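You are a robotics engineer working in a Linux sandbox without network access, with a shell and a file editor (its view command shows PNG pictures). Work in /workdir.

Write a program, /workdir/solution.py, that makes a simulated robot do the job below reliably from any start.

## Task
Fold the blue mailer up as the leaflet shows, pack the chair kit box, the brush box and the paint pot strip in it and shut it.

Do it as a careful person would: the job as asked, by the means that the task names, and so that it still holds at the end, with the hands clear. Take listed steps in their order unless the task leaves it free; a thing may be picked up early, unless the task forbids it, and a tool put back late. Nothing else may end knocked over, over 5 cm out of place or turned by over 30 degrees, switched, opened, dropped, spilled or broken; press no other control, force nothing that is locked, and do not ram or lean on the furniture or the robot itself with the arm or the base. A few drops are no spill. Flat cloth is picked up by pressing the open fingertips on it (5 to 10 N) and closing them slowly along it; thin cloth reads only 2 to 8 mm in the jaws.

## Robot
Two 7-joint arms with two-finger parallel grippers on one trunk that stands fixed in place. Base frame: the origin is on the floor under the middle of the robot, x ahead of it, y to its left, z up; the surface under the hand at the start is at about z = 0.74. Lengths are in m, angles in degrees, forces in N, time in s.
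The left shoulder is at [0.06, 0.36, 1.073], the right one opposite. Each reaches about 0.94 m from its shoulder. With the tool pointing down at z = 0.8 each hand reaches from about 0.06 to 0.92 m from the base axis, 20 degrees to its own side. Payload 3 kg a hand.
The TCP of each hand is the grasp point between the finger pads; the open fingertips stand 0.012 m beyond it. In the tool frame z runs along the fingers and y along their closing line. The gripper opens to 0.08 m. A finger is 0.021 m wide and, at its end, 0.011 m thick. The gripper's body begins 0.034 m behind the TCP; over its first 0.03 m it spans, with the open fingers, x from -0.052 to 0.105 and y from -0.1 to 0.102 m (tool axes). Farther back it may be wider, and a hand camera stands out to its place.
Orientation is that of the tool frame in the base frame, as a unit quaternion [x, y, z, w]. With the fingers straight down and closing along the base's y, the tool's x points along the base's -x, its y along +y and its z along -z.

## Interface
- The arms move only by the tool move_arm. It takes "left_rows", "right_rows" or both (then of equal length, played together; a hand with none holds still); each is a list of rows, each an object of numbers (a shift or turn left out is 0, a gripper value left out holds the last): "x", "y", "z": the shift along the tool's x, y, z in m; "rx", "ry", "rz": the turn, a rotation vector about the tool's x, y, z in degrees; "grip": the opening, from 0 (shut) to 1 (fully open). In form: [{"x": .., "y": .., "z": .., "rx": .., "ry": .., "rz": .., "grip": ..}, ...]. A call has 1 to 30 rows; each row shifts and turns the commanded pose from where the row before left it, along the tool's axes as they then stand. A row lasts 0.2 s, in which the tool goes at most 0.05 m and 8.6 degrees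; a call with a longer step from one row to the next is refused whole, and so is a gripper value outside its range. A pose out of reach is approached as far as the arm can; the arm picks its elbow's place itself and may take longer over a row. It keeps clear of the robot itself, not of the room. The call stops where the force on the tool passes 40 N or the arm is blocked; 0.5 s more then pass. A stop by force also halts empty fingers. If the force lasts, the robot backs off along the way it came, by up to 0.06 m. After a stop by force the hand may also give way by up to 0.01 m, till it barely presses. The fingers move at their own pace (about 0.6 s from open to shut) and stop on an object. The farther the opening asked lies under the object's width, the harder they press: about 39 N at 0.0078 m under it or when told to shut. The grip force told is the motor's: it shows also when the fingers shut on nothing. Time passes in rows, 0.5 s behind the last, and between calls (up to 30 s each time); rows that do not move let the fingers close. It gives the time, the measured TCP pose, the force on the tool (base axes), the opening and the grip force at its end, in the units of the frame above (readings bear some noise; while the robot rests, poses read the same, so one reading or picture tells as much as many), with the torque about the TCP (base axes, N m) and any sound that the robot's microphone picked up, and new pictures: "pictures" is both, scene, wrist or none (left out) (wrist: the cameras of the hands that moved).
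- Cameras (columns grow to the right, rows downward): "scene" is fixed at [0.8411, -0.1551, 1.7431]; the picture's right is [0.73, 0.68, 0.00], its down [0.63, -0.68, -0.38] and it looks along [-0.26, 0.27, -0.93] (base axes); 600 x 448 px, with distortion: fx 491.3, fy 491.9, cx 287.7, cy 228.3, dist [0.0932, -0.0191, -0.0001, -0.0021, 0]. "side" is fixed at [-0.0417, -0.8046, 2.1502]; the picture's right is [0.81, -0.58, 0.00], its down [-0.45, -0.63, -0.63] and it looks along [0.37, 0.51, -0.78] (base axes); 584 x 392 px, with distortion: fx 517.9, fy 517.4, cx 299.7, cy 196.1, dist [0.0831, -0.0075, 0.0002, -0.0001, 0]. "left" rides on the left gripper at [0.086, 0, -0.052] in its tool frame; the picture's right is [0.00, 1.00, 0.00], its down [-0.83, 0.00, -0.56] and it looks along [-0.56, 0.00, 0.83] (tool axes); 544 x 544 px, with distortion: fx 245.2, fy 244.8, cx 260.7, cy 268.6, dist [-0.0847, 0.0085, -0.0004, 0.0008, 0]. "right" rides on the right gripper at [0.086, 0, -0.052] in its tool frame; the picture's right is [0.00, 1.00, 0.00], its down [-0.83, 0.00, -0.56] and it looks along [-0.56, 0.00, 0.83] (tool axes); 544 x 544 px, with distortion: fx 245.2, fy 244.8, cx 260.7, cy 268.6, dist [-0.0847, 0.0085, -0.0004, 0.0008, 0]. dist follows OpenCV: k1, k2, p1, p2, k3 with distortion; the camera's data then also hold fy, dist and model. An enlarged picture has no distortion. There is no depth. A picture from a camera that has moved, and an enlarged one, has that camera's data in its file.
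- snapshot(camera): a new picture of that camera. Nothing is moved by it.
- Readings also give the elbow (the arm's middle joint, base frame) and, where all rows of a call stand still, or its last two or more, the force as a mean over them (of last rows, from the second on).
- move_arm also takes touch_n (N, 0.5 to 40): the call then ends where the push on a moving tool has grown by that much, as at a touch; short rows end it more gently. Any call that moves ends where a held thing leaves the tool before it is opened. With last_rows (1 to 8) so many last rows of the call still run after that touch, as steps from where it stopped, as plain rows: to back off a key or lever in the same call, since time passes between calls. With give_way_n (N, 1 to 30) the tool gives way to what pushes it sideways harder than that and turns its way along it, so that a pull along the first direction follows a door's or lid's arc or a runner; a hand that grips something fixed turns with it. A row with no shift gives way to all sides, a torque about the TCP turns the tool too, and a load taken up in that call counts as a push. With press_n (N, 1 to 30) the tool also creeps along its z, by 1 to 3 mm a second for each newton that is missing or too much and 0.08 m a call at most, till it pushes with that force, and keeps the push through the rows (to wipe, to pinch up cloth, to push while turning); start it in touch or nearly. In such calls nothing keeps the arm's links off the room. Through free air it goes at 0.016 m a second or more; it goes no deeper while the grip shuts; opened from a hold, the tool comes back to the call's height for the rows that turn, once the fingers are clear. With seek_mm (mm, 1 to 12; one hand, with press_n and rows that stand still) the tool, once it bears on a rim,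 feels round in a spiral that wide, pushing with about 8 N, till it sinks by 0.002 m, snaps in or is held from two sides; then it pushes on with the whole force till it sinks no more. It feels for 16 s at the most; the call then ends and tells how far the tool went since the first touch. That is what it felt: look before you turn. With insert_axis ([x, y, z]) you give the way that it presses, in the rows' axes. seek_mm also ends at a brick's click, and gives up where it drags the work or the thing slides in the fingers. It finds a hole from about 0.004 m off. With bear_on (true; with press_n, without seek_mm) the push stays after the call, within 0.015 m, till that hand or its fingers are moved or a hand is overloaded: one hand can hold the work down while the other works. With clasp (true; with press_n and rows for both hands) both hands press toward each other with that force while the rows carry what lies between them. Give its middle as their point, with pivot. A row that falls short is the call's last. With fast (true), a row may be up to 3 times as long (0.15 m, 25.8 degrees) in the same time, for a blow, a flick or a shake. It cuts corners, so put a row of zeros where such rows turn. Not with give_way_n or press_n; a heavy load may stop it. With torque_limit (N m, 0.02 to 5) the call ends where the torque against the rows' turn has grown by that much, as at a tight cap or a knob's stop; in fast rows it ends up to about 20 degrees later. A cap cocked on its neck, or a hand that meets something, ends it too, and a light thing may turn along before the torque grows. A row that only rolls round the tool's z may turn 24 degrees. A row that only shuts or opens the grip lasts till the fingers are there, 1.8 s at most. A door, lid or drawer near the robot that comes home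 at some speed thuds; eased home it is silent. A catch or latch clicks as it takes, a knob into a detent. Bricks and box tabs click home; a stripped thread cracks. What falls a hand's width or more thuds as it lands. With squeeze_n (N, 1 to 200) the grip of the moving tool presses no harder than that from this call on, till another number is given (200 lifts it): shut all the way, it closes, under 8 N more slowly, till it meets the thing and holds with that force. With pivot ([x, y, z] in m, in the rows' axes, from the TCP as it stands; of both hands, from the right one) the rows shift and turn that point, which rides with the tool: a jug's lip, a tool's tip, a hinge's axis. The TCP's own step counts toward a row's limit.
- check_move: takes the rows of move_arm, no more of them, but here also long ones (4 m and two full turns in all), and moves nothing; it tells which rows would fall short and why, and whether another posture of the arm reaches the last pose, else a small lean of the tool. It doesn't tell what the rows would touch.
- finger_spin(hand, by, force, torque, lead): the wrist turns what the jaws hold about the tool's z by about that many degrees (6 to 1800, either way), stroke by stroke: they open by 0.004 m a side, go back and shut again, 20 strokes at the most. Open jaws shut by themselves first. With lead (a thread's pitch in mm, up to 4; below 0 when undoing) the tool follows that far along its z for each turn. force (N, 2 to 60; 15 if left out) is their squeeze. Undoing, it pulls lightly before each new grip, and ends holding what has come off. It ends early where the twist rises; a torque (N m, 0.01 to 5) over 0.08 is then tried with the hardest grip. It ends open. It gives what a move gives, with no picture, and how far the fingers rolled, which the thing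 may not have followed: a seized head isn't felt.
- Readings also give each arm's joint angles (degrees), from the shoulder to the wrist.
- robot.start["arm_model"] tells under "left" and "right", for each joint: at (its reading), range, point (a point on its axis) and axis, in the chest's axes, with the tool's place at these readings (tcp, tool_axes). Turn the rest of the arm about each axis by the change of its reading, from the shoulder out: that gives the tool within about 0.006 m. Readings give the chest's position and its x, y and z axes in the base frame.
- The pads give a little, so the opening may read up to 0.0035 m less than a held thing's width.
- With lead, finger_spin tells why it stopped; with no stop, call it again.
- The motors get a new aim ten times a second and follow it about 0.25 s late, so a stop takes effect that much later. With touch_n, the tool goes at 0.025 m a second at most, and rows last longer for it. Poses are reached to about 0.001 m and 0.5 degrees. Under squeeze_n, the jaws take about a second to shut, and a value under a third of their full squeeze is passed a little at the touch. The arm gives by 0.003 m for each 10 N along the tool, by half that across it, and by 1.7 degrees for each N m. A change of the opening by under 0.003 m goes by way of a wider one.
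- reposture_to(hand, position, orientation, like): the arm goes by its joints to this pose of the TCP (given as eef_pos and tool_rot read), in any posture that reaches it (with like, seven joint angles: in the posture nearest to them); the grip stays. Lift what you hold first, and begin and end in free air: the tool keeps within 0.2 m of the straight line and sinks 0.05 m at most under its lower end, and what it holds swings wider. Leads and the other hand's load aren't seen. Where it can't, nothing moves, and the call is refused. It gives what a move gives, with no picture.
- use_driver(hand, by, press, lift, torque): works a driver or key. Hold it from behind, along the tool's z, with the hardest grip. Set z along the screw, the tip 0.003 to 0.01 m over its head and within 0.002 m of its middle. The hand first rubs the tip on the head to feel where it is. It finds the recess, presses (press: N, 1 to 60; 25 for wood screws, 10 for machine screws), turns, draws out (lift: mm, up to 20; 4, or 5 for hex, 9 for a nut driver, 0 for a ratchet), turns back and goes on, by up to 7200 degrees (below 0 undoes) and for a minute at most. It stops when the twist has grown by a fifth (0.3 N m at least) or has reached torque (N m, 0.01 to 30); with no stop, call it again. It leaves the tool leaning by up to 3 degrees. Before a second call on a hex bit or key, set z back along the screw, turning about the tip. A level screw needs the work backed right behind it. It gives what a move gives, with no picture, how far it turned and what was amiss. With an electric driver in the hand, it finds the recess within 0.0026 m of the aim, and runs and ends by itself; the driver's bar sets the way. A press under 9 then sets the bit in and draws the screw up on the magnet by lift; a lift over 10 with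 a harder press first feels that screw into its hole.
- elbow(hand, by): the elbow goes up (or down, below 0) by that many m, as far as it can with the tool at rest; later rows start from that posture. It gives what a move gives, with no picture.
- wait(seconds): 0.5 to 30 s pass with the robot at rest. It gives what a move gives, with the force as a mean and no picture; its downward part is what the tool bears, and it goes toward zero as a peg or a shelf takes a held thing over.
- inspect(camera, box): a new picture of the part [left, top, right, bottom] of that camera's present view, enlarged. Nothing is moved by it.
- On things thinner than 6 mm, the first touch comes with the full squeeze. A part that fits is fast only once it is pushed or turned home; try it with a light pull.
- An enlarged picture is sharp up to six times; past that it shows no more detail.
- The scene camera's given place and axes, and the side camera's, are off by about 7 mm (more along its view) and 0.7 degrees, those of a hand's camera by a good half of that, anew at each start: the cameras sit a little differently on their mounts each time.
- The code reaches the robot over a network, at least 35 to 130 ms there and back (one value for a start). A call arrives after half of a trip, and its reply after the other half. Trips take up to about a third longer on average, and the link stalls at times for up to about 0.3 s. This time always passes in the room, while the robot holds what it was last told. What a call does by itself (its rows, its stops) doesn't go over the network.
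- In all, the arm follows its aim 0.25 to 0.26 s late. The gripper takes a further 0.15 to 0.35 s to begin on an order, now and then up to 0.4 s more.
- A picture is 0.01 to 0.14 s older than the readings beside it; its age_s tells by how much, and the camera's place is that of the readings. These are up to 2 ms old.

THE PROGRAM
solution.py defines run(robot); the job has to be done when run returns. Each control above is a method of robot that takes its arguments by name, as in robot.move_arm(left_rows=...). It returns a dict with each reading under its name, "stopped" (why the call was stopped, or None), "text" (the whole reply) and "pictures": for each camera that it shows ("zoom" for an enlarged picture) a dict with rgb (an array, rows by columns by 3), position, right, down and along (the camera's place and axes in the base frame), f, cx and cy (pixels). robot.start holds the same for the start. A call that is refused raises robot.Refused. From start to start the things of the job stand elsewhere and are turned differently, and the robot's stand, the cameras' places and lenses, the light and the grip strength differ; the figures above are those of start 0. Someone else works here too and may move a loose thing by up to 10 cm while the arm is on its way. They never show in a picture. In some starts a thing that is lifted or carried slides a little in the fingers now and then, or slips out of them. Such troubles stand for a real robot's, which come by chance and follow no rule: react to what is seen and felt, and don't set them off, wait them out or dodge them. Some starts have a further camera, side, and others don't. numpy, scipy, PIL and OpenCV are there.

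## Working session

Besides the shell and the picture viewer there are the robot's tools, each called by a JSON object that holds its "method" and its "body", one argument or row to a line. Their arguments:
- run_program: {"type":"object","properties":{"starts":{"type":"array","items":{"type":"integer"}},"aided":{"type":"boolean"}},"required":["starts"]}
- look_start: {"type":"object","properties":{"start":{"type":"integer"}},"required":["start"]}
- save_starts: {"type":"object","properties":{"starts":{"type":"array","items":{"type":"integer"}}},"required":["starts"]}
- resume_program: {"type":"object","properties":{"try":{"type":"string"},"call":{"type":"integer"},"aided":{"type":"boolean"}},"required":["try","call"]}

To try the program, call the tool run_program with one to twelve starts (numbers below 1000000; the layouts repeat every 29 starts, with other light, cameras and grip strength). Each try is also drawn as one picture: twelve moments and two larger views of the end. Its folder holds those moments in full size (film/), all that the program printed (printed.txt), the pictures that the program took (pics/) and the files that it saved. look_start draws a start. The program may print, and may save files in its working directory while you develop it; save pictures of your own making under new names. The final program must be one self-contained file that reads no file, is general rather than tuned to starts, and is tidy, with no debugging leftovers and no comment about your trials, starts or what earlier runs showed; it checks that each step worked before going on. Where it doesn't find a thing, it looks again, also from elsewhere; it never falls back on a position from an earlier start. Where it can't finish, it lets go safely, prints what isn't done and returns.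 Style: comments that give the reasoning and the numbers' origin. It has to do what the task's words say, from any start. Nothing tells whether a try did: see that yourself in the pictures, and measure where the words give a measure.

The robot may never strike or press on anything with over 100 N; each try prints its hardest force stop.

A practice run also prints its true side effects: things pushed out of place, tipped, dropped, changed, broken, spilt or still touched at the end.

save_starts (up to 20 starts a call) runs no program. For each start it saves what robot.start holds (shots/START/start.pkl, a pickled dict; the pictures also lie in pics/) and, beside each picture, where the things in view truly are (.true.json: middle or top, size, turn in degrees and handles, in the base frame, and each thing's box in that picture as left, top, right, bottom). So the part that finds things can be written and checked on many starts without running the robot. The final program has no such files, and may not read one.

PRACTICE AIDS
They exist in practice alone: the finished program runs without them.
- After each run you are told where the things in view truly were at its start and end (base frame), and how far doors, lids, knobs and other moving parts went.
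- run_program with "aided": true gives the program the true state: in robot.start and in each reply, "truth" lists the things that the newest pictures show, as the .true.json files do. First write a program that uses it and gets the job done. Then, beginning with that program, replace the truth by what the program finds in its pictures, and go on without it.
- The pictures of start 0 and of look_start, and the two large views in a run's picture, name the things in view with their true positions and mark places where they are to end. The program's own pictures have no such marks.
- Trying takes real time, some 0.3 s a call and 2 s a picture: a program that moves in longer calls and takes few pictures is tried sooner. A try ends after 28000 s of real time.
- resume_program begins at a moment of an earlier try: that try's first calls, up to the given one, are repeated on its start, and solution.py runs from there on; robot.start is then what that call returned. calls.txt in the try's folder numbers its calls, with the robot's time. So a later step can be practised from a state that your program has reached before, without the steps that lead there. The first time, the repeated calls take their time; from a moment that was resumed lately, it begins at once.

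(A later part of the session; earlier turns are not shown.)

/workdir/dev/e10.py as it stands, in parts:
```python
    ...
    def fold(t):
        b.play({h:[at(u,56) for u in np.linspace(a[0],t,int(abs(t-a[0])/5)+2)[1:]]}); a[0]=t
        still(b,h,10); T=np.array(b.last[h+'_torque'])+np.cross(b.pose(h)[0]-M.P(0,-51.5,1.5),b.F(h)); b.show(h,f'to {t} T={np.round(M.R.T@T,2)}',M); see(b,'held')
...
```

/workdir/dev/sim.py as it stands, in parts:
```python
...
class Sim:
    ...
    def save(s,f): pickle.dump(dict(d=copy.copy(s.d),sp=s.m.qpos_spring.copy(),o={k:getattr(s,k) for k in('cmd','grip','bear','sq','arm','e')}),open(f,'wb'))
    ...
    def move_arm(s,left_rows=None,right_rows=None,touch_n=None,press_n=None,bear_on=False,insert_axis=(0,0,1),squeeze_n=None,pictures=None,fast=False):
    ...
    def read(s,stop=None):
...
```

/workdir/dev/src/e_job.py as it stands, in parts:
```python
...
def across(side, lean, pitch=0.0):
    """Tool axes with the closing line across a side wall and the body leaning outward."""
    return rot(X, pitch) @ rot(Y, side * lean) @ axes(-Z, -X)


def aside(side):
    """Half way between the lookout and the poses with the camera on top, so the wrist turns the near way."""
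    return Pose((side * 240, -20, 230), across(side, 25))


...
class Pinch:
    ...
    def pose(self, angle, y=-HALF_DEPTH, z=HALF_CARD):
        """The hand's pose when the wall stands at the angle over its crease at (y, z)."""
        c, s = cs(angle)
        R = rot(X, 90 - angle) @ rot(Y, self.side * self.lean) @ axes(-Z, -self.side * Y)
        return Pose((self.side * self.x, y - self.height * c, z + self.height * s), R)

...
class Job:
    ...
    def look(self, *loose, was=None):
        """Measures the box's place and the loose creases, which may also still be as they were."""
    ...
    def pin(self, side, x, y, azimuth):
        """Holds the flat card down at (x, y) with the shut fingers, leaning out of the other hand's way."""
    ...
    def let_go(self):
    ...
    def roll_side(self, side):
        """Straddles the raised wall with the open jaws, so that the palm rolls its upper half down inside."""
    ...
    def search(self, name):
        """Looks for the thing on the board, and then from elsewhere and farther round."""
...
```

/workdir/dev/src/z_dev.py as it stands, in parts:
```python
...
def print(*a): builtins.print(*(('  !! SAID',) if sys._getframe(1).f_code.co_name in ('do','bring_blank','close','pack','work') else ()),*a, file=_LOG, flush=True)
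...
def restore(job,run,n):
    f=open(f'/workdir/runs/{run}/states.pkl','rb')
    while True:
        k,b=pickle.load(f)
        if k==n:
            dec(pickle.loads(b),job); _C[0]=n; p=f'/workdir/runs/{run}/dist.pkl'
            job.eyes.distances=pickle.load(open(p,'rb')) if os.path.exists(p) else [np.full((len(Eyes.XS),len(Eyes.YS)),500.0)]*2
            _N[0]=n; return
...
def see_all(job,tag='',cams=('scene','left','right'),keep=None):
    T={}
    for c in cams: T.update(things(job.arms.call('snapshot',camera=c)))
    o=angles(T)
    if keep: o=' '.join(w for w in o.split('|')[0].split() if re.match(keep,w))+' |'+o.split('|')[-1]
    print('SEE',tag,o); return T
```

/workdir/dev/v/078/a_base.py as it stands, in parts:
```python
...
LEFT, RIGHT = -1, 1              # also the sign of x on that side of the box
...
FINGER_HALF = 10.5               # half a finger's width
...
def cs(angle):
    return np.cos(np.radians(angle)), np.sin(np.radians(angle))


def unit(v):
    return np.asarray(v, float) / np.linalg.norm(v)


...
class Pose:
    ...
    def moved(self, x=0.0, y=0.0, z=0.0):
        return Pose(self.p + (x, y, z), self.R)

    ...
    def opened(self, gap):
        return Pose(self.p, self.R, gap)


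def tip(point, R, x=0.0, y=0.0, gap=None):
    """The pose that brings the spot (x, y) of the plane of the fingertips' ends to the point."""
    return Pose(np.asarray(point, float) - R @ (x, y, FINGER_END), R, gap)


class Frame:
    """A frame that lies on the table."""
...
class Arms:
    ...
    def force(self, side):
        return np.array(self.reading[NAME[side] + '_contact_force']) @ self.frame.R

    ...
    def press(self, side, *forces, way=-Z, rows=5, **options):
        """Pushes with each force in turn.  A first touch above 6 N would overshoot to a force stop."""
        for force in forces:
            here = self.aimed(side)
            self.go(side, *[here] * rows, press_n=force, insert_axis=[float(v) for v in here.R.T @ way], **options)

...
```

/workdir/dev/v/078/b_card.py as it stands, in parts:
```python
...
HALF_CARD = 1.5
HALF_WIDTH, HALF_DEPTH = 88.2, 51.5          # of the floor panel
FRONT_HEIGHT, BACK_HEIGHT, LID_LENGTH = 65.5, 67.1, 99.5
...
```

```bash
cd /workdir; cut -c1-170 runs/080_start59/log.txt | sed -E 's/ q\[.*//' 
```

```text
#198 look L[-139.5,-21.0,297.2] F[1,1,0] g80.0
#199 look L[-140.2,-21.3,297.0] F[0,0,1] g80.0
LOOK 198 fit_box: BW=82 FW=90 LBE=78 LFE=86 L=-52 RBE=89 RFE=90 RIW=97 ROW=90 RWT=83 | 545 131 -90.0
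FIT 0s 544 130 -89.4 err [-0.7 -0.7  0.6] FW=87(90) BW=82(82) L=-53(-52) TF=51
#201  L[-203.0,-3.8,81.4] F[0,0,-1] g56.2
SEE start BW=82 FW=90 LFE=86 LIW=3 LOW=46 LWT=39 | 545 131 -90.0
#205  L[-186.5,-3.9,81.3] F[0,0,0] g56.2
SEE [198.5  54.   45.   56. ] FW=90 LBE=78 LFE=86 LIW=3 LOW=46 LWT=39 | 545 131 -90.0
#209  L[-170.7,-4.1,83.3] F[0,0,1] g56.2
SEE [182.  56.  45.  56.] FW=90 LBE=79 LFE=86 LIW=3 LOW=47 LWT=43 | 545 131 -90.0
#213  L[-157.8,-3.5,90.0] F[-1,0,-1] g56.2
SEE [168.5  61.5  45.   56. ] FW=90 LBE=81 LFE=86 LIW=3 LOW=54 LWT=43 | 545 131 -90.0
#217  L[-143.5,-4.1,94.7] F[1,1,0] g56.2
SEE [155.  67.  45.  56.] FW=90 LBE=83 LFE=87 LIW=3 LOW=60 LWT=44 | 545 131 -90.0
#221  L[-129.4,-3.7,96.5] F[1,0,-1] g56.2
SEE [140.  68.  45.  56.] FW=90 LBE=84 LFE=88 LIW=4 LOW=66 LWT=46 | 545 131 -90.0
#225  L[-114.1,-4.2,96.9] F[-1,0,0] g55.8
SEE [125.  69.  45.  56.] FW=90 LBE=86 LFE=88 LIW=4 LOW=73 LWT=47 | 545 131 -90.0
#229  L[-101.0,-4.4,94.6] F[1,1,0] g56.1
SEE [112.5  66.   45.   55.5] FW=90 LBE=87 LFE=88 LIW=6 LOW=76 LWT=50 | 545 131 -90.0
#233  L[-88.6,-4.6,91.0] F[0,0,1] g69.3
SEE [100.  63.  45.  55.] FW=90 LBE=88 LFE=89 LIW=6 LOW=82 LWT=53 | 545 131 -90.0
#237  L[-83.5,-3.6,85.5] F[-1,0,0] g54.5
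SEE [95.  57.5 45.  54.5] FW=90 LBE=89 LFE=89 LIW=6 LOW=86 LWT=53 | 545 131 -90.0
#241  L[-79.8,-3.6,79.6] F[-1,1,0] g54.6
SEE [90. 52. 45. 54.] FW=90 LBE=90 LFE=90 LIW=7 LOW=90 LWT=55 | 545 131 -90.0
#245 let_go R[57.3,-57.6,56.5] F[1,1,3] g2.8
#246 let_go R[57.4,-57.7,56.4] F[0,0,0] g31.9
#247 let_go R[140.4,-22.2,295.3] F[0,-1,-2] g31.9
#248  L[-78.1,-3.1,78.6] F[0,0,1] g51.8
SEE [90. 52. 40. 52.] BW=82 FW=83 LBE=88 LFE=88 LIW=11 LOW=84 LWT=64 | 545 125 -89.0
#252  L[-76.5,-3.9,76.6] F[0,0,2] g49.8
SEE [90. 52. 35. 50.] BW=82 FW=83 LBE=88 LFE=88 LIW=13 LOW=82 LWT=71 | 544 124 -89.0
#256  L[-75.7,-4.2,74.0] F[0,-1,1] g46.8
SEE [90. 51. 30. 47.] BW=82 FW=83 LBE=88 LFE=88 LIW=15 LOW=81 LWT=78 | 544 123 -89.0
#260  L[-75.0,-3.9,70.3] F[-1,-1,2] g44.4
SEE [90. 50. 25. 44.] BW=82 FW=83 LBE=87 LFE=88 LIW=17 LOW=80 LWT=85 | 544 122 -89.0
#264  L[-74.0,-3.3,67.7] F[0,-2,4] g42.1
SEE [90.  47.5 20.  41. ] BW=82 FW=83 LBE=89 LFE=88 LIW=36 LOW=82 LWT=75 | 545 124 -89.0
#268  L[-75.2,-2.9,62.9] F[1,0,4] g37.9
SEE [90. 45. 15. 38.] BW=82 FW=83 LBE=89 LFE=88 LIW=60 LOW=84 LWT=64 | 545 126 -89.0
#272  L[-73.9,-3.2,55.6] F[0,0,1] g37.2
SEE [90.2 40.5  9.5 37. ] BW=82 FW=83 LBE=89 LFE=89 LIW=59 LOW=87 LWT=74 | 544 129 -89.0
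#276  L[-74.3,-4.3,48.9] F[0,-1,1] g36.0
SEE [90.5 36.   4.  36. ] BW=82 FW=83 LBE=89 LFE=89 LIW=59 LOW=88 LWT=83 | 544 131 -89.0
#280  L[-74.1,-4.9,45.0] F[0,-1,2] g34.4
SEE [90.8 32.5  2.  34.5] BW=82 FW=83 LBE=89 LFE=89 LIW=59 LOW=88 LWT=87 | 543 130 -89.0
#284  L[-74.5,-3.9,40.5] F[0,0,0] g33.2
SEE [91. 29.  0. 33.] BW=82 FW=83 LBE=90 LFE=89 LIW=63 LOW=89 LWT=87 | 544 131 -89.0
END BW=82 FW=83 LBE=90 LFE=89 LIW=63 LOW=89 LWT=87 L=-51 RFE=89 RIW=97 | 544 131 -89.0
```

```bash
cd /workdir; awk '{printf "%s:%s%s ",$1,$2,($4=="snapshot"?"S":($4=="move_arm"?"":"("$4")"))}' runs/078_start57/calls.txt | fold -w 200; echo; ls runs/078_start57/pics | grep png | tr '\n' ' '; echo; grep -n "lock_first\|roll_side R\|take_tuck\|swing\|raise_side R" runs/079_start57/log.txt | cut -c1-120 | sed -n 7,30p
```

```text
1:1.5 2:1.6S 3:1.8S 4:5.1 5:5.2S 6:5.3S 7:7.8 8:7.9S 9:8.1S 10:15.4 11:17.2 12:17.3S 13:17.4S 14:18.6 15:19.5 16:21.1 17:27.7 18:29.1 19:30.3 20:32.6 21:32.7S 22:32.9S 23:38.6 24:40.4 25:40.5S 26:40.7
S 27:41.6 28:42.5 29:44.1 30:47.0 31:48.3 32:50.9 33:51.6 34:54.2 35:56.5 36:56.5S 37:56.7S 38:59.2 39:62.4 40:63.7 41:65.3 42:66.8 43:68.0 44:69.2 45:72.3 46:73.5 47:77.3 48:78.3 49:79.3 50:81.6 51:8
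3.0 52:84.5 53:86.1 54:87.3 55:88.4 56:95.0 57:96.0 58:99.5 59:102.1 60:104.7 61:105.5 62:106.8 63:108.0 64:109.0 65:110.4 66:111.8 67:113.0 68:115.5 69:115.6S 70:123.1 71:124.9 72:126.4 73:129.4 74:1
31.6 75:134.9 76:138.7 77:140.3 78:145.7 79:148.4 80:148.5S 81:152.6 82:156.1 83:157.5 84:159.1 85:160.7 86:161.8 87:163.0 88:164.2 89:166.2 90:169.1 91:172.1 92:175.4 93:177.0 94:178.6 95:180.1 96:18
3.5 97:186.1 98:190.2 99:193.6 100:193.6S 101:193.8S 102:197.9 103:198.9 104:200.2 105:201.0 106:202.4 107:203.6 108:204.5 109:205.9 110:207.2 111:208.4 112:211.6 113:213.3 114:219.3 115:221.2 116:223
.0 117:229.0 118:230.2 119:233.1 120:233.2S 121:235.7 122:237.7 123:239.1 124:240.2 125:246.6 126:248.8 127:251.9 128:254.1 129:255.5 130:256.7 131:258.6 132:260.4 133:263.6 134:266.9 135:269.5 136:26
9.6S 137:272.8 138:274.4 139:275.8 140:276.9 141:277.9 142:279.1 143:281.1 144:282.6 145:282.7S 146:282.8S 147:291.0 148:292.6 149:294.2 150:299.6 151:300.3 152:300.4S 153:307.8 154:309.8 155:314.8 15
6:316.4 157:318.0 158:319.6 159:321.0 160:323.2 161:325.0 162:326.1 163:327.7 164:328.9 165:330.4 166:332.0 167:333.6 168:335.6 169:337.1 170:338.7 171:340.3 172:342.5 173:343.8 174:348.8 175:351.4 17
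6:351.4S 177:351.6S 178:357.9 179:359.1 180:360.4 181:361.4 182:362.8 183:363.9 184:365.0 185:365.9 186:367.3 187:368.5 188:369.4 189:371.0 190:373.0 191:374.2 192:374.3S 193:374.5S 194:382.6 195:384.
2 196:385.8 197:391.1 198:391.9 199:391.9S 200:400.1 201:402.2 202:405.0 203:406.2 204:407.7 205:408.5 206:410.5 207:413.2 208:415.8 209:415.9S 210:416.0S 211:448.2 212:449.2 213:450.3 214:451.4 215:4
52.7 216:453.9 217:454.9 218:457.1 219:458.4 220:459.6 221:460.4 222:461.8 223:463.7 224:465.3 225:465.3S 226:465.5S 227:474.3 228:476.0 229:478.3 230:483.7 231:484.4 232:484.5S 233:491.9 234:493.2 23
5:495.4 236:497.4 237:499.1 238:499.9 239:501.9 240:504.6 241:507.2 242:507.3S 243:507.4S 244:538.5 245:538.6S 246:538.8S 247:569.5 248:570.3 
000_left.png 000_right.png 000_scene.png 000_side.png 002_left.png 003_right.png 006_left.png 007_right.png 009_left.png 010_right.png 014_left.png 015_right.png 025_left.png 026_right.png 031_left.png 032_right.png 045_left.png 046_right.png 087_left.png 102_left.png 126_left.png 127_right.png 150_right.png 168_right.png 178_left.png 179_right.png 186_right.png 213_left.png 214_right.png 230_left.png 231_right.png 238_right.png 249_left.png 250_right.png 266_left.png 267_right.png 274_right.png 285_left.png 286_right.png 289_left.png 290_right.png 
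70:#74 swing L[-59.0,179.1,152.7] F[1,0,1] g2.4 q[-19,49,12,95,76,89,54]
120:#122 raise_side R[262.7,-28.2,53.4] F[0,1,0] g0.0 q[8,22,17,144,115,37,15]
122:#124 raise_side R[197.8,-0.8,83.4] F[2,1,0] g0.0 q[12,23,20,135,112,31,24]
126:#128 raise_side R[91.6,-13.1,101.1] F[1,1,0] g0.0 q[20,29,24,122,115,21,30]
127:#129 raise_side R[63.7,-12.9,80.4] F[0,-1,4] g0.0 q[22,34,23,116,117,20,28]
128:#130 raise_side R[222.3,-12.7,148.1] F[0,0,0] g0.0 q[10,8,21,144,105,33,36]
129:#131 raise_side R[241.5,-20.7,229.8] F[0,0,1] g0.0 q[12,-9,23,149,46,28,8]
143:#144 take_tuck L[-150.5,199.0,168.1] F[1,0,-1] g80.1 q[-25,52,13,87,70,94,72]
144:#145 take_tuck L[-61.9,222.1,94.7] F[0,-1,0] g80.1 q[-18,63,16,80,73,86,70]
145:#146 take_tuck L[-61.6,222.2,94.8] F[0,0,1] g2.2 q[-18,63,16,80,73,86,70]
146:#147 swing L[-58.9,52.0,186.5] F[0,0,1] g2.2 q[-31,31,23,125,75,84,-24]
147:#148 lock_first_side R[141.1,-21.0,295.1] F[0,0,0] g79.9 q[13,1,28,128,10,36,-29]
150:#150 roll_side R[89.4,-4.1,90.3] F[0,0,0] g55.5 q[15,34,29,119,83,20,-42]
151:#151 roll_side R[80.2,-4.0,80.6] F[3,0,2] g54.0 q[16,36,29,117,84,19,-43]
152:#152 roll_side R[75.0,-4.8,43.4] F[0,1,1] g33.0 q[62,40,-17,108,19,34,33]
153:#153 roll_side R[75.4,-5.0,39.0] F[0,-1,2] g32.9 q[62,41,-16,108,20,34,33]
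154:#154 roll_side R[74.8,-3.9,35.2] F[5,-5,18] g33.6 q[62,42,-16,107,20,34,33]
155:#155 roll_side R[78.1,-4.9,36.9] F[0,0,2] g27.2 q[62,41,-16,108,19,34,33]
156:#156 roll_side R[80.6,-4.8,38.9] F[1,0,0] g21.3 q[61,40,-16,108,20,34,33]
157:#157 roll_side R[83.2,-3.9,39.4] F[3,1,0] g14.6 q[62,40,-17,109,19,33,33]
158:#158 roll_side R[84.8,-4.5,39.4] F[3,-1,1] g10.4 q[61,40,-16,109,19,33,32]
159:#159 roll_side R[85.2,-4.2,39.6] F[3,0,1] g8.9 q[61,40,-16,109,19,34,32]
160:#160 roll_side R[85.1,-4.1,39.6] F[3,-2,1] g9.0 q[61,40,-17,109,19,34,33]
161:#161 roll_side R[85.0,-4.0,39.3] F[3,-2,6] g9.3 q[61,40,-16,109,19,34,33]
```

```bash
cd /workdir; python3 - <<'E'
from PIL import Image
d='runs/078_start57/pics/'
n=['168_right','186_right','213_left','214_right','266_left','267_right']
W=Image.new('RGB',(3*544,2*430))
for k,x in enumerate(n): W.paste(Image.open(d+x+'.png').crop((0,20,544,450)),((k%3)*544,(k//3)*430))
W.save('tmp/a.png')
E
```

```text
(no output)
```

View /workdir/tmp/a.png

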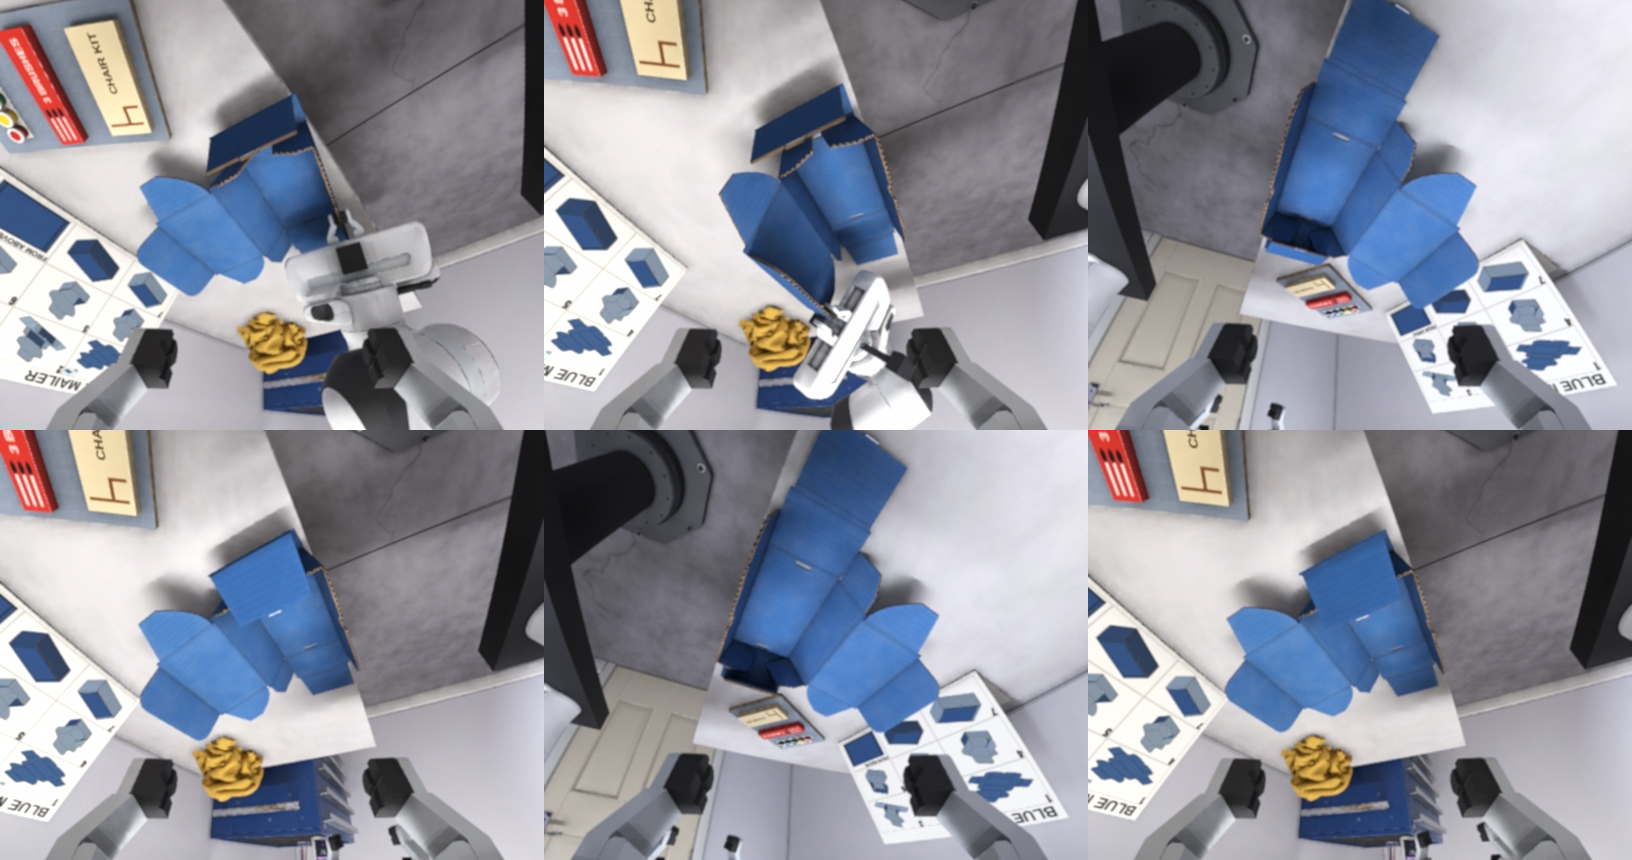

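```bash
cd /workdir; cat > dev/src/m.py <<'E'
def MAIN(job):
    arms=job.arms; job.edge=445
    T=see_all(job,'start',cams=('scene','side','left','right'))
    m=T['blue mailer']; arms.frame=Frame(1000*m['centre'][0],1000*m['centre'][1],m['yaw']); print(m)
    print('L',arms.pose(LEFT).p,arms.force(LEFT))
    go=arms.together
    def tog(*a,**k):
        r=go(*a,**k); see_all(job,cams=('scene','side'),keep='R[A-Z]{2}|BW|FW'); return r
    arms.together=tog
    job.roll_side(RIGHT)
E
dev/build vision m.py; sed -n 143,175p runs/079_start57/log.txt | grep -v roll_side | cut -c1-200
```

```text
#144 take_tuck L[-150.5,199.0,168.1] F[1,0,-1] g80.1 q[-25,52,13,87,70,94,72]
#145 take_tuck L[-61.9,222.1,94.7] F[0,-1,0] g80.1 q[-18,63,16,80,73,86,70]
#146 take_tuck L[-61.6,222.2,94.8] F[0,0,1] g2.2 q[-18,63,16,80,73,86,70]
#147 swing L[-58.9,52.0,186.5] F[0,0,1] g2.2 q[-31,31,23,125,75,84,-24]
#148 lock_first_side R[141.1,-21.0,295.1] F[0,0,0] g79.9 q[13,1,28,128,10,36,-29]
LOOK 14 fit_box: BW=89 FW=82 LFE=-7 L=-22 RBE=84 RIW=19 TF=76 | 505 161 -90.0
FIT 1s 506 163 -90.1 err [ 0.5  2.2 -0.1] FW=83(82) BW=89(89) L=-22(-22) TF=75(76)
  !! heard: click
#168 swing L[-59.4,128.2,185.4] F[0,0,1] g2.2 q[-26,38,20,111,75,85,35]
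#169 drop_tuck L[-59.5,128.4,185.3] F[-1,-1,-1] g64.3 q[-26,39,20,111,75,85,35]
#170 drop_tuck L[-240.3,-20.5,230.6] F[-1,0,1] g64.3 q[-29,-9,15,144,33,55,-36]
#171 look L[-139.2,-20.9,295.2] F[-1,0,0] g80.1 q[-16,-23,20,149,30,48,-80] R[140.7,-22.7,291.7] F[0,0,0] g80.0 q[57,0,-16,130,11,35,-29]
LOOK 15 fit_box: LFE=-7 L=-44 RBE=90 RFE=89 RIW=92 ROW=90 RWT=88 TF=41 | 515 161 -90.0
FIT 4s 516 161 -89.9 err [0.7 0.5 0.1] FW=88 BW=91 L=-45(-44) TF=45(41) ROW=92(90) RWT=36(88) RIW=56(92)
#174 hold R[78.5,-58.6,90.8] F[0,0,0] g48.1 q[47,27,3,123,74,17,-111]
```

{"method": "resume_program", "body": {
  "try": "078_start57",
  "call": 152,
  "aided": true
}}

```text
start 57: the program ran to its end; ended at 339 s after 57 calls; force stops 1, the hardest at 53 N; side effects: mailer flap is still touched; picture: runs/081_start57/film.png
truly, at the start (base frame, m): blue mailer middle [0.635, 0.223, 0.741], turned -73.0 degrees; chair kit box middle [0.584, -0.111, 0.76], turned -128.0 degrees; blue mailer inside top [0.639, 0.224, 0.743], turned -73.0 degrees; brush box middle [0.651, -0.163, 0.76], turned -128.0 degrees; paint pot strip middle [0.71, -0.209, 0.76], turned -128.0 degrees; blue mailer front wall middle [0.554, 0.197, 0.741], turned to 0.0 degrees (shut 90.0, open 0.0); blue mailer left front ear middle [0.523, 0.301, 0.741], turned to -0.0 degrees (shut 90.0, open 0.0); packing board middle [0.651, -0.163, 0.746], turned -128.0 degrees; blue mailer right front ear middle [0.587, 0.095, 0.741], turned to -0.0 degrees (shut 90.0, open 0.0); blue mailer left outer wall middle [0.599, 0.339, 0.741], turned to -0.0 degrees (shut 90.0, open 0.0); blue mailer right outer wall middle [0.671, 0.106, 0.741], turned to -0.0 degrees (shut 90.0, open 0.0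); blue mailer left wall top middle [0.588, 0.374, 0.741], turned to -0.0 degrees (shut 90.0, open 0.0); blue mailer back wall middle [0.716, 0.248, 0.741], turned to -0.0 degrees (shut 90.0, open 0.0); blue mailer right wall top middle [0.682, 0.071, 0.741], turned to -0.0 degrees (shut 90.0, open 0.0); blue mailer left inner wall middle [0.577, 0.409, 0.741], turned to -0.0 degrees (shut 90.0, open 0.0); blue mailer left back ear middle [0.683, 0.35, 0.741], turned to 0.0 degrees (shut 90.0, open 0.0)
truly, at the end (base frame, m): blue mailer middle [0.521, 0.163, 0.741], turned -90.0 degrees; chair kit box middle [0.593, -0.112, 0.76], turned -130.0 degrees; blue mailer inside top [0.525, 0.163, 0.743], turned -90.0 degrees; brush box middle [0.658, -0.167, 0.76], turned -130.0 degrees; paint pot strip middle [0.715, -0.215, 0.76], turned -130.0 degrees; blue mailer tuck flap middle [0.579, 0.163, 0.921], turned to 71.0 degrees (shut 90.0, open 0.0); blue mailer left lid wing middle [0.587, 0.264, 0.856], turned to 0.9 degrees (shut 90.0, open 0.0); blue mailer lid middle [0.587, 0.163, 0.856], turned to -19.5 degrees (shut 90.0, open 0.0); blue mailer right lid wing middle [0.588, 0.061, 0.855], turned to -1.3 degrees (shut 90.0, open 0.0); blue mailer right wall top middle [0.521, 0.078, 0.81], turned to 71.9 degrees (shut 90.0, open 0.0); blue mailer right front ear middle [0.475, 0.078, 0.78], turned to 89.4 degrees (shut 90.0, open 0.0); blue mailer right inner wall middle [0.521, 0.081, 0.778], turned to 107.2 degrees (shut 90.0, open 0.0); blue mailer right outer wall middle [0.521, 0.074, 0.775], turned to 89.8 degrees (shut 90.0, open 0.0); blue mailer right back ear middle [0.55, 0.078, 0.773], turned to 89.5 degrees (shut 90.0, open 0.0); blue mailer left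 back ear middle [0.572, 0.27, 0.774], turned to -0.2 degrees (shut 90.0, open 0.0); blue mailer back wall middle [0.572, 0.163, 0.775], turned to 91.1 degrees (shut 90.0, open 0.0)
truly, parts that move: blue mailer front wall turns from 90 (shut) to 0 (open) degrees: 0 at the start, -16.2 to 116.1 on the way, 61.6 at the end; blue mailer left front ear turns from 90 (shut) to 0 (open) degrees: -0 at the start, -0 to 10.9 on the way, 10.2 at the end; blue mailer right front ear turns from 90 (shut) to 0 (open) degrees: -0 at the start, -0.7 to 94.7 on the way, 89.4 at the end; blue mailer left outer wall turns from 90 (shut) to 0 (open) degrees: -0 at the start, -3.4 to 0.8 on the way, 0.1 at the end; blue mailer right outer wall turns from 90 (shut) to 0 (open) degrees: -0 at the start, -0.1 to 90.5 on the way, 89.8 at the end; blue mailer left wall top turns from 90 (shut) to 0 (open) degrees: -0 at the start, -0 to 3.6 on the way, 0.9 at the end; blue mailer back wall turns from 90 (shut) to 0 (open) degrees: -0 at the start, -0 to 134.4 on the way, 91.1 at the end; blue mailer right wall top turns from 90 (shut) to 0 (open) degrees: -0 at the start, -0 to 80.7 on the way, 71.9 at the end
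```

```bash
cd /workdir; python3 - <<'E'
import glob,re
for d in sorted(glob.glob('runs/07[5679]_*')):
    L=open(d+'/log.txt').read().split('\n')
    idx=[i for i,l in enumerate(L) if re.match(r'#\d+ roll_side R',l)]
    if not idx: continue
    edge=re.search(r'edge (\d+)','\n'.join(L)).group(1)
    ov=[l for l in L if re.match(r'#\d+ overfold_front R',l)]
    g=lambda k,s:(re.findall(k+r'=(-?\d+(?:\(-?\d+\))?)',s) or ['-'])[0]
    k=L.index(ov[4]); f0=[l for l in L[:k] if 'FIT' in l][-1]; f1=[l for l in L[k:] if 'FIT' in l][0]
    i=idx[0]; fit=[l for l in L[:i] if 'FIT' in l][-1]; after=[l for l in L[i:] if l.startswith('LOOK')][0]
    P=lambda l:re.search(r'R\[(.*?)\] F\[(.*?)\]',l).groups()
    ck=[n for n,j in enumerate(idx[:17]) if 'click' in L[j+1]]
    print(d[5:].ljust(12),edge,re.search(r's (\d+) ',f0).group(1),P(ov[4])[0],'FW',g('FW',f1),'| roll: x',re.search(r's (\d+) ',fit).group(1),(re.findall(r'err \[.*?\]',fit) or [''])[0][4:],'FW',g('FW',fit),'BW',g('BW',fit),'z28',P(L[idx[12]])[0].split(',')[2],P(L[idx[15]])[0].split(',')[2],'click',ck,'RWT',g('RWT',after))
E
```

```text
075_start35  395 534 43.7,-16.2,41.6 FW 88(83) | roll: x 474 [ 0.  -0.3 -0.3] FW 84(82) BW 86(87) z28 40.0 34.7 click [14] RWT 87
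075_start37  345 486 43.7,-15.7,42.7 FW 88(83) | roll: x 439 [-0.1  0.3  0.3] FW 83(82) BW 89(89) z28 39.8 34.3 click [15] RWT 86
075_start40  495 572 45.4,-15.8,42.2 FW 88(83) | roll: x 554 [0.7 1.2 0.4] FW 82(81) BW 89(90) z28 37.9 36.3 click [13] RWT 83
075_start53  395 525 44.9,-15.8,42.4 FW 88(82) | roll: x 489 [0.8 0.4 0.1] FW 83(82) BW 88(89) z28 39.2 34.2 click [14] RWT 85
075_start54  445 549 44.2,-16.0,41.8 FW 88(82) | roll: x 524 [-0.3  1.6 -0.3] FW 84(82) BW 90(90) z28 39.2 36.2 click [13] RWT 84
076_start29  396 536 44.7,-13.7,42.0 FW 88(82) | roll: x 519 [0.2 1.5 0.2] FW 83(82) BW 92(91) z28 35.6 169.2 click [13] RWT 81
076_start30  346 522 44.4,-16.3,42.1 FW 88(83) | roll: x 504 [0.2 1.1 0.2] FW 85(82) BW 89(89) z28 39.1 34.6 click [14] RWT 89
076_start31  396 537 44.3,-17.2,42.4 FW 82(82) | roll: x 493 [ 0.6  2.  -0.3] FW 84(82) BW 89(90) z28 39.8 36.2 click [13] RWT 87
076_start32  445 547 44.6,-16.4,42.9 FW 88(83) | roll: x 537 [-1.1 -0.  -0.1] FW 84(82) BW 86(87) z28 39.6 34.9 click [13] RWT 88
076_start33  394 533 44.7,-14.5,43.0 FW 88(82) | roll: x 520 [-0.8  0.7  0. ] FW 83(82) BW 89(89) z28 38.1 36.3 click [13] RWT 83
076_start34  445 546 45.6,-14.7,42.6 FW 88(82) | roll: x 534 [0.3 0.8 0.3] FW 84(82) BW 88(87) z28 40.3 34.7 click [14] RWT 86
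076_start36  395 535 45.5,-17.1,42.5 FW 88(82) | roll: x 490 [0.4 1.2 0. ] FW 81(81) BW 89(89) z28 37.7 35.4 click [13] RWT 84
076_start38  494 570 45.6,-14.5,42.4 FW 88(83) | roll: x 549 [-0.   1.1 -0.3] FW 84(82) BW 89(90) z28 38.6 36.3 click [8] RWT 88
076_start39  395 534 45.4,-16.8,42.5 FW 88(82) | roll: x 453 [-0.7 -0.2  0.4] FW 83(82) BW 89(89) z28 39.7 34.4 click [14] RWT 86
076_start41  445 541 43.5,-16.1,42.2 FW 88 | roll: x 535 [0.1 1.2 0.2] FW 82(82) BW 90(90) z28 38.5 36.1 click [13] RWT 87
076_start42  396 524 44.1,-15.8,42.4 FW 88(82) | roll: x 488 [ 0.3  1.7 -0.2] FW 83(82) BW 87(87) z28 38.8 35.9 click [13] RWT 84
076_start85  544 619 43.9,-16.0,42.7 FW 88(82) | roll: x 602 [-0.5  0.7  0.2] FW 84(82) BW 88(89) z28 38.0 36.2 click [13] RWT 87
077_start32  445 545 44.3,-15.8,43.1 FW 88(82) | roll: x 540 [ 0.3  1.3 -0.1] FW 83(82) BW 89(89) z28 39.2 36.6 click [13] RWT 88
077_start42  395 522 44.7,-16.0,43.0 FW 88(82) | roll: x 480 [ 0.5  0.5 -0.1] FW 83(82) BW 88(88) z28 39.2 36.1 click [13] RWT 88
077_start43  445 536 44.5,-15.8,42.6 FW 88(82) | roll: x 519 [-0.3  2.   0.1] FW 83(82) BW 89(90) z28 39.1 36.5 click [13] RWT 89
077_start44  445 546 44.0,-15.4,42.9 FW 88(83) | roll: x 541 [0.4 0.8 0.3] FW 84(83) BW 88(88) z28 39.0 36.3 click [13] RWT 89
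077_start45  395 533 43.9,-17.0,42.4 FW 88(83) | roll: x 519 [0.3 1.5 0.3] FW 84(82) BW 90(90) z28 39.0 36.3 click [12] RWT 89
077_start46  346 474 44.2,-16.2,43.3 FW 88(83) | roll: x 440 [ 0.4  0.9 -0.2] FW 84(82) BW 88(89) z28 39.7 34.7 click [14] RWT 89
077_start47  445 539 42.9,-14.7,43.0 FW 88(82) | roll: x 520 [-0.5  1.4  0.4] FW 83(82) BW 91(91) z28 39.6 34.3 click [14] RWT 88
077_start48  396 535 43.4,-16.5,42.1 FW 88(82) | roll: x 519 [-0.1  1.1 -0.1] FW 83(82) BW 89(89) z28 38.6 36.7 click [13] RWT 88
077_start49  446 543 44.8,-16.3,41.6 FW 88(82) | roll: x 531 [ 1.   0.3 -0.4] FW 84(82) BW 93(93) z28 39.4 36.0 click [14] RWT 87
077_start50  346 515 43.8,-15.5,42.9 FW 88(82) | roll: x 469 [0.2 0.8 0.2] FW 81(81) BW 89(90) z28 36.3 35.5 click [13] RWT 84
077_start51  394 541 44.3,-14.9,42.0 FW 88(82) | roll: x 526 [-0.1  0.6 -0.2] FW 84(82) BW 91(91) z28 38.3 36.4 click [14] RWT 88
077_start52  395 541 45.0,-15.8,42.6 FW 88(83) | roll: x 483 [-0.4  0.2 -0. ] FW 84(82) BW 91(90) z28 39.3 34.7 click [14] RWT 90
079_start57  445 514 43.7,-17.2,41.1 FW 88(82) | roll: x 506 [ 0.5  2.2 -0.1] FW 83(82) BW 89(89) z28 35.4 35.7 click [12] RWT 88
079_start59  345 526 43.5,-15.0,42.8 FW 88(82) | roll: x 499 [-0.5  1.4  0. ] FW 82(82) BW 91(91) z28 35.4 35.5 click [12] RWT 88
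```

```bash
cd /workdir; grep -n "overfold_front\|pin L\|FIT\|let_go" runs/079_start57/log.txt | sed -n 9,32p | cut -c1-150
```

```text
45:#50 pin L[-67.3,202.6,18.6] F[0,-2,7] g0.1 q[-4,58,7,75,24,65,47]
46:#51 pin L[-67.2,203.4,18.0] F[-2,-11,25] g0.1 q[-4,59,7,75,24,65,47]
47:#52 pin L[-67.2,203.3,18.0] F[2,-1,24] g0.1 q[-4,58,7,76,24,64,47]
48:#53 pin L[-67.2,203.3,18.0] F[-1,-4,24] g0.1 q[-4,58,7,76,24,65,47]
63:FIT 1s 514 189 -89.8 err [0.3 1.5 0.2] FW=79(79) BW=49(49) L=2(0) TF=-0
75:FIT 1s 514 190 -89.6 err [0.2 0.9 0.4] FW=79(79) BW=61(61) L=-43(-43) TF=44
76:#79 overfold_front L[-239.8,-21.0,231.8] F[0,0,1] g79.7 q[-22,-6,5,141,30,56,-36]
77:#80 pin L[-144.5,-9.0,58.2] F[0,1,0] g0.0 q[-14,20,11,140,55,35,37]
78:#81 pin L[-147.4,-9.9,22.5] F[0,1,0] g0.0 q[-17,26,13,138,57,32,33]
79:#82 pin L[-147.1,-10.3,18.6] F[0,-4,6] g0.0 q[-17,27,13,138,57,31,32]
80:#83 pin L[-147.1,-10.2,18.2] F[2,-7,24] g0.0 q[-17,27,13,138,57,31,32]
81:#84 pin L[-147.0,-10.3,18.2] F[0,-1,25] g0.0 q[-17,27,14,138,58,31,32]
82:#85 let_go R[60.8,-79.3,54.4] F[-1,-1,5] g2.5 q[40,36,14,115,-69,29,21]
83:#86 let_go R[60.5,-79.1,54.4] F[0,0,0] g31.4 q[40,36,13,115,-70,29,22]
84:#87 let_go R[141.4,-21.6,295.3] F[-1,-1,0] g31.4 q[9,4,33,124,6,36,-26]
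85:#88 overfold_front R[49.3,-124.1,46.7] F[0,0,0] g0.0 q[38,35,17,122,-8,16,57]
86:#89 overfold_front R[43.9,-23.7,49.1] F[-2,-3,4] g0.0 q[32,43,17,106,-7,24,49]
87:#90 overfold_front R[43.6,-21.9,47.4] F[-2,-2,6] g0.0 q[32,43,17,106,-7,24,49]
88:#91 overfold_front R[43.7,-19.5,44.3] F[-1,-3,13] g0.0 q[32,44,17,106,-7,24,49]
89:#92 overfold_front R[43.7,-17.2,41.1] F[2,-7,20] g0.0 q[32,44,16,105,-7,24,49]
90:#93 overfold_front R[48.5,-85.6,115.9] F[1,1,-1] g0.0 q[32,29,20,118,-4,26,52]
91:#94 overfold_front R[139.9,-22.1,296.0] F[0,0,0] g0.0 q[9,4,34,124,6,36,-26]
95:FIT 2s 517 191 -88.5 err [0.1 1.2 0.5] FW=88(82) BW=59 L=-43 TF=44
115:FIT 2s 543 217 -89.9 err [-1.3  0.9  0.1] FW=91(90) BW=47(48) L=-49 TF=45 RFE=82(84) RBE=79(80)
```

```bash
cd /workdir; cat > dev/src/m.py <<'E'
def MAIN(job):
    restore(job,'079_start57',78)
    job.look()
    arms, R = job.arms, across(RIGHT, 12)
    arms.go(LEFT, aside(LEFT))
    job.pin(LEFT, -140, -10, 180)
    job.let_go()
    def on_wall(angle,r=54):
        c, s = cs(angle)
        y, z = -HALF_DEPTH - r * c - HALF_CARD * s, HALF_CARD + r * s - HALF_CARD * c
        return tip((42, y, z), R, x=-FINGER_HALF)
    c, s = cs(min(job.fold['front wall'], 48))
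    under = tip((42, -HALF_DEPTH - FRONT_HEIGHT * c - 30, FRONT_HEIGHT * s - 13), R)
    arms.go(RIGHT, under.moved(z=75).opened(0), under)
    K='FW|.FE|.OW'
    for r,forces in ((54,(8,16,24)),(54,(8,18,28,28)),(58,(8,18,28,28)),(58,(8,18,30,30,30))):
        arms.go(RIGHT, on_wall(90,r), *[on_wall(a,r) for a in np.linspace(97, 138, 7)], step=10)
        arms.press(RIGHT, *forces, way=unit((0, 0.3, -0.95)))
        see_all(job,(r,forces),cams=('scene','side','right'),keep=K)
        arms.go(RIGHT, *[on_wall(a,r) for a in np.linspace(135, 90, 7)], tip((42, -85, 50), R), step=15)
        see_all(job,'rest',cams=('scene','side','right'),keep=K)
E
dev/build vision m.py
```

```text
(no output)
```

{"method": "resume_program", "body": {
  "try": "079_start57",
  "call": 78,
  "aided": true
}}

```text
start 57: the program ran to its end; ended at 215 s after 53 calls; force stops 1, the hardest at 40 N; side effects: mailer front is still touched; mailer left side is still touched; picture: runs/082_start57/film.png
truly, at the start (base frame, m): blue mailer middle [0.635, 0.223, 0.741], turned -73.0 degrees; chair kit box middle [0.584, -0.111, 0.76], turned -128.0 degrees; blue mailer inside top [0.639, 0.224, 0.743], turned -73.0 degrees; brush box middle [0.651, -0.163, 0.76], turned -128.0 degrees; paint pot strip middle [0.71, -0.209, 0.76], turned -128.0 degrees; blue mailer front wall middle [0.554, 0.197, 0.741], turned to 0.0 degrees (shut 90.0, open 0.0); blue mailer left front ear middle [0.523, 0.301, 0.741], turned to -0.0 degrees (shut 90.0, open 0.0); packing board middle [0.651, -0.163, 0.746], turned -128.0 degrees; blue mailer right front ear middle [0.587, 0.095, 0.741], turned to -0.0 degrees (shut 90.0, open 0.0); blue mailer left outer wall middle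 [0.599, 0.339, 0.741], turned to -0.0 degrees (shut 90.0, open 0.0); blue mailer right outer wall middle [0.671, 0.106, 0.741], turned to -0.0 degrees (shut 90.0, open 0.0); blue mailer left wall top middle [0.588, 0.374, 0.741], turned to -0.0 degrees (shut 90.0, open 0.0); blue mailer back wall middle [0.716, 0.248, 0.741], turned to -0.0 degrees (shut 90.0, open 0.0); blue mailer right wall top middle [0.682, 0.071, 0.741], turned to -0.0 degrees (shut 90.0, open 0.0); blue mailer left inner wall middle [0.577, 0.409, 0.741], turned to -0.0 degrees (shut 90.0, open 0.0); blue mailer left back ear middle [0.683, 0.35, 0.741], turned to 0.0 degrees (shut 90.0, open 0.0)
truly, at the end (base frame, m): blue mailer middle [0.519, 0.19, 0.741], turned -88.0 degrees; chair kit box middle [0.586, -0.113, 0.76], turned -128.0 degrees; blue mailer inside top [0.523, 0.19, 0.743], turned -88.0 degrees; brush box middle [0.653, -0.166, 0.76], turned -129.0 degrees; paint pot strip middle [0.711, -0.212, 0.76], turned -128.0 degrees; blue mailer left wall top middle [0.514, 0.349, 0.742], turned to 1.1 degrees (shut 90.0, open 0.0); blue mailer left outer wall middle [0.515, 0.312, 0.741], turned to -0.0 degrees (shut 90.0, open 0.0); blue mailer front wall middle [0.497, 0.189, 0.757], turned to 151.2 degrees (shut 90.0, open 0.0); blue mailer left front ear middle [0.485, 0.29, 0.771], turned to -44.6 degrees (shut 90.0, open 0.0); blue mailer left inner wall middle [0.513, 0.385, 0.742], turned to -0.0 degrees (shut 90.0, open 0.0); blue mailer right front ear middle [0.491, 0.088, 0.771], turned to -44.4 degrees (shut 90.0, open 0.0); blue mailer left back ear middle [0.584, 0.3, 0.769], turned to -0.6 degrees (shut 90.0, open 0.0); blue mailer right outer wall middle [0.523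, 0.068, 0.742], turned to 0.4 degrees (shut 90.0, open 0.0); blue mailer back wall middle [0.588, 0.192, 0.77], turned to 59.1 degrees (shut 90.0, open 0.0); blue mailer right back ear middle [0.59, 0.085, 0.769], turned to -0.6 degrees (shut 90.0, open 0.0); blue mailer right wall top middle [0.524, 0.031, 0.742], turned to 0.0 degrees (shut 90.0, open 0.0)
truly, parts that move: blue mailer front wall turns from 90 (shut) to 0 (open) degrees: 0 at the start, -13 to 155.2 on the way, 151.2 at the end; blue mailer left front ear turns from 90 (shut) to 0 (open) degrees: -0 at the start, -52.9 to 0.7 on the way, -44.6 at the end; blue mailer right front ear turns from 90 (shut) to 0 (open) degrees: -0 at the start, -50.6 to -0 on the way, -44.4 at the end; blue mailer left outer wall turns from 90 (shut) to 0 (open) degrees: -0 at the start, -0.1 to 0.2 on the way, -0 at the end; blue mailer right outer wall turns from 90 (shut) to 0 (open) degrees: -0 at the start, -0.1 to 0.6 on the way, 0.4 at the end; blue mailer left wall top turns from 90 (shut) to 0 (open) degrees: -0 at the start, -0 to 1.3 on the way, 1.1 at the end; blue mailer back wall turns from 90 (shut) to 0 (open) degrees: -0 at the start, -0 to 134.9 on the way, 59.1 at the end; blue mailer right wall top turns from 90 (shut) to 0 (open) degrees: -0 at the start, -0 to 0.1 on the way, 0 at the end
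```

```bash
cd /workdir; cut -c1-170 runs/082_start57/log.txt | sed -E 's/ q\[.*//' | tail -n 42
```

```text
FIT 0s 514 190 -89.9 err [1.  1.  0.1] FW=79(78) BW=61(61) L=-43(-43) TF=44
#81  L[-238.5,-18.5,229.4] F[0,0,0] g79.8
#82 pin L[-147.3,-9.5,54.6] F[0,0,0] g0.0
#83 pin L[-145.3,-12.2,23.5] F[0,0,1] g0.0
#84 pin L[-145.1,-11.4,18.4] F[1,-2,7] g0.0
#85 pin L[-145.1,-11.4,18.0] F[2,-5,26] g0.0
#86 pin L[-145.1,-11.4,18.0] F[1,-4,26] g0.0
#87 pin L[-145.1,-11.5,18.0] F[3,-1,25] g0.0
#88 let_go R[61.9,-79.2,55.4] F[-3,0,0] g2.7
#89 let_go R[62.7,-79.7,54.4] F[0,0,0] g32.4
#90 let_go R[142.4,-21.4,296.2] F[0,0,0] g32.5
#91  R[42.2,-127.0,41.3] F[-1,-1,0] g0.1
#92  R[44.6,-23.3,51.6] F[-3,-3,3] g0.1
#93  R[44.5,-21.6,49.3] F[-3,-3,6] g0.1
#94  R[44.7,-18.8,46.4] F[-2,-2,12] g0.1
#95  R[44.5,-16.1,42.6] F[2,-7,19] g0.1
SEE (54, (8, 16, 24)) FW=148 LFE=-24 RFE=-24 | 515 190 -89.0
#99  R[47.9,-86.9,57.0] F[1,1,0] g0.1
SEE rest FW=83 LFE=-8 RFE=-8 | 516 190 -89.0
#103  R[44.8,-23.2,49.6] F[0,-1,2] g0.1
#104  R[44.8,-21.0,47.0] F[0,1,7] g0.1
#105  R[44.5,-18.1,42.7] F[5,-3,14] g0.1
#106  R[44.4,-15.9,39.5] F[7,-7,25] g0.1
#107  R[44.5,-14.2,36.8] F[10,-9,30] g0.1
SEE (54, (8, 18, 28, 28)) FW=154 LFE=-46 RFE=-47 | 516 190 -89.0
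#111  R[48.2,-86.3,61.5] F[0,0,0] g0.1
SEE rest FW=89 LFE=-20 RFE=-20 | 516 190 -89.0
#115  R[43.0,-21.8,53.4] F[-1,-1,1] g0.1
#116  R[43.6,-18.4,47.1] F[0,0,3] g0.1
#117  R[43.4,-14.6,41.3] F[4,-3,15] g0.1
#118  R[43.3,-12.7,37.5] F[5,-6,22] g0.1
#119  R[43.2,-12.0,36.5] F[5,-9,25] g0.1
SEE (58, (8, 18, 28, 28)) FW=155 LFE=-53 RFE=-51 | 516 190 -89.0
#123  R[47.7,-86.7,58.6] F[0,0,0] g0.1
SEE rest FW=91 LFE=-24 RFE=-24 | 516 190 -89.0
#127  R[44.0,-18.7,51.2] F[0,0,3] g0.1
#128  R[44.0,-16.9,45.4] F[0,-1,4] g0.1
#129  R[43.9,-13.8,40.7] F[4,-6,14] g0.1
#130  R[42.4,-10.5,40.1] F[-6,0,10] g2.8
  !! stopped in row 5 (right hand): the force on the tool passed its limit at 40 N (the readings are from after the stop); the commanded pose is now the measured one
FAIL Trouble('stopped in row 5 (right hand): the force on the tool passed its limit at 40 N (the readings are from after the stop); the commanded pose is now the measured
END BW=59 FW=152 LFE=-45 RFE=-45 | 519 190 -88.0
```

```bash
cd /workdir
cat > dev/src/m.py <<'E'
def MAIN(job):
    arms=job.arms; r=arms.robot
    def t(gaps):
        rep=r.move_arm(left_rows=[dict(x=0.001*(-1)**k,grip=g/80) for k,g in enumerate(gaps)]); return round(1000*rep['left_finger_gap'],1)
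    print(t([56]*5))
    print('same',[t([56]) for _ in range(8)],[t([56]*3) for _ in range(4)])
    print('small 1 row',[(g,t([g])) for g in (55,54,53,52,51,50,49,48)])
    for n in (2,3,4,6,8):
        t([70]*4); t([56]*4)
        print('small',n,[(56-n*(j+1),t([56-n*j-k-1 for k in range(n)])) for j in range(4)])
    t([70]*4); t([56]*4)
    print('4 steps',[(g,t([g])) for g in (52,48,44,40,36,32)])
    t([70]*4); t([56]*4)
    print('4 steps rows',t([52,52,48,48,44]),t([44,40,40,36,32]))
E
dev/build vision m.py
```

```text
(no output)
```

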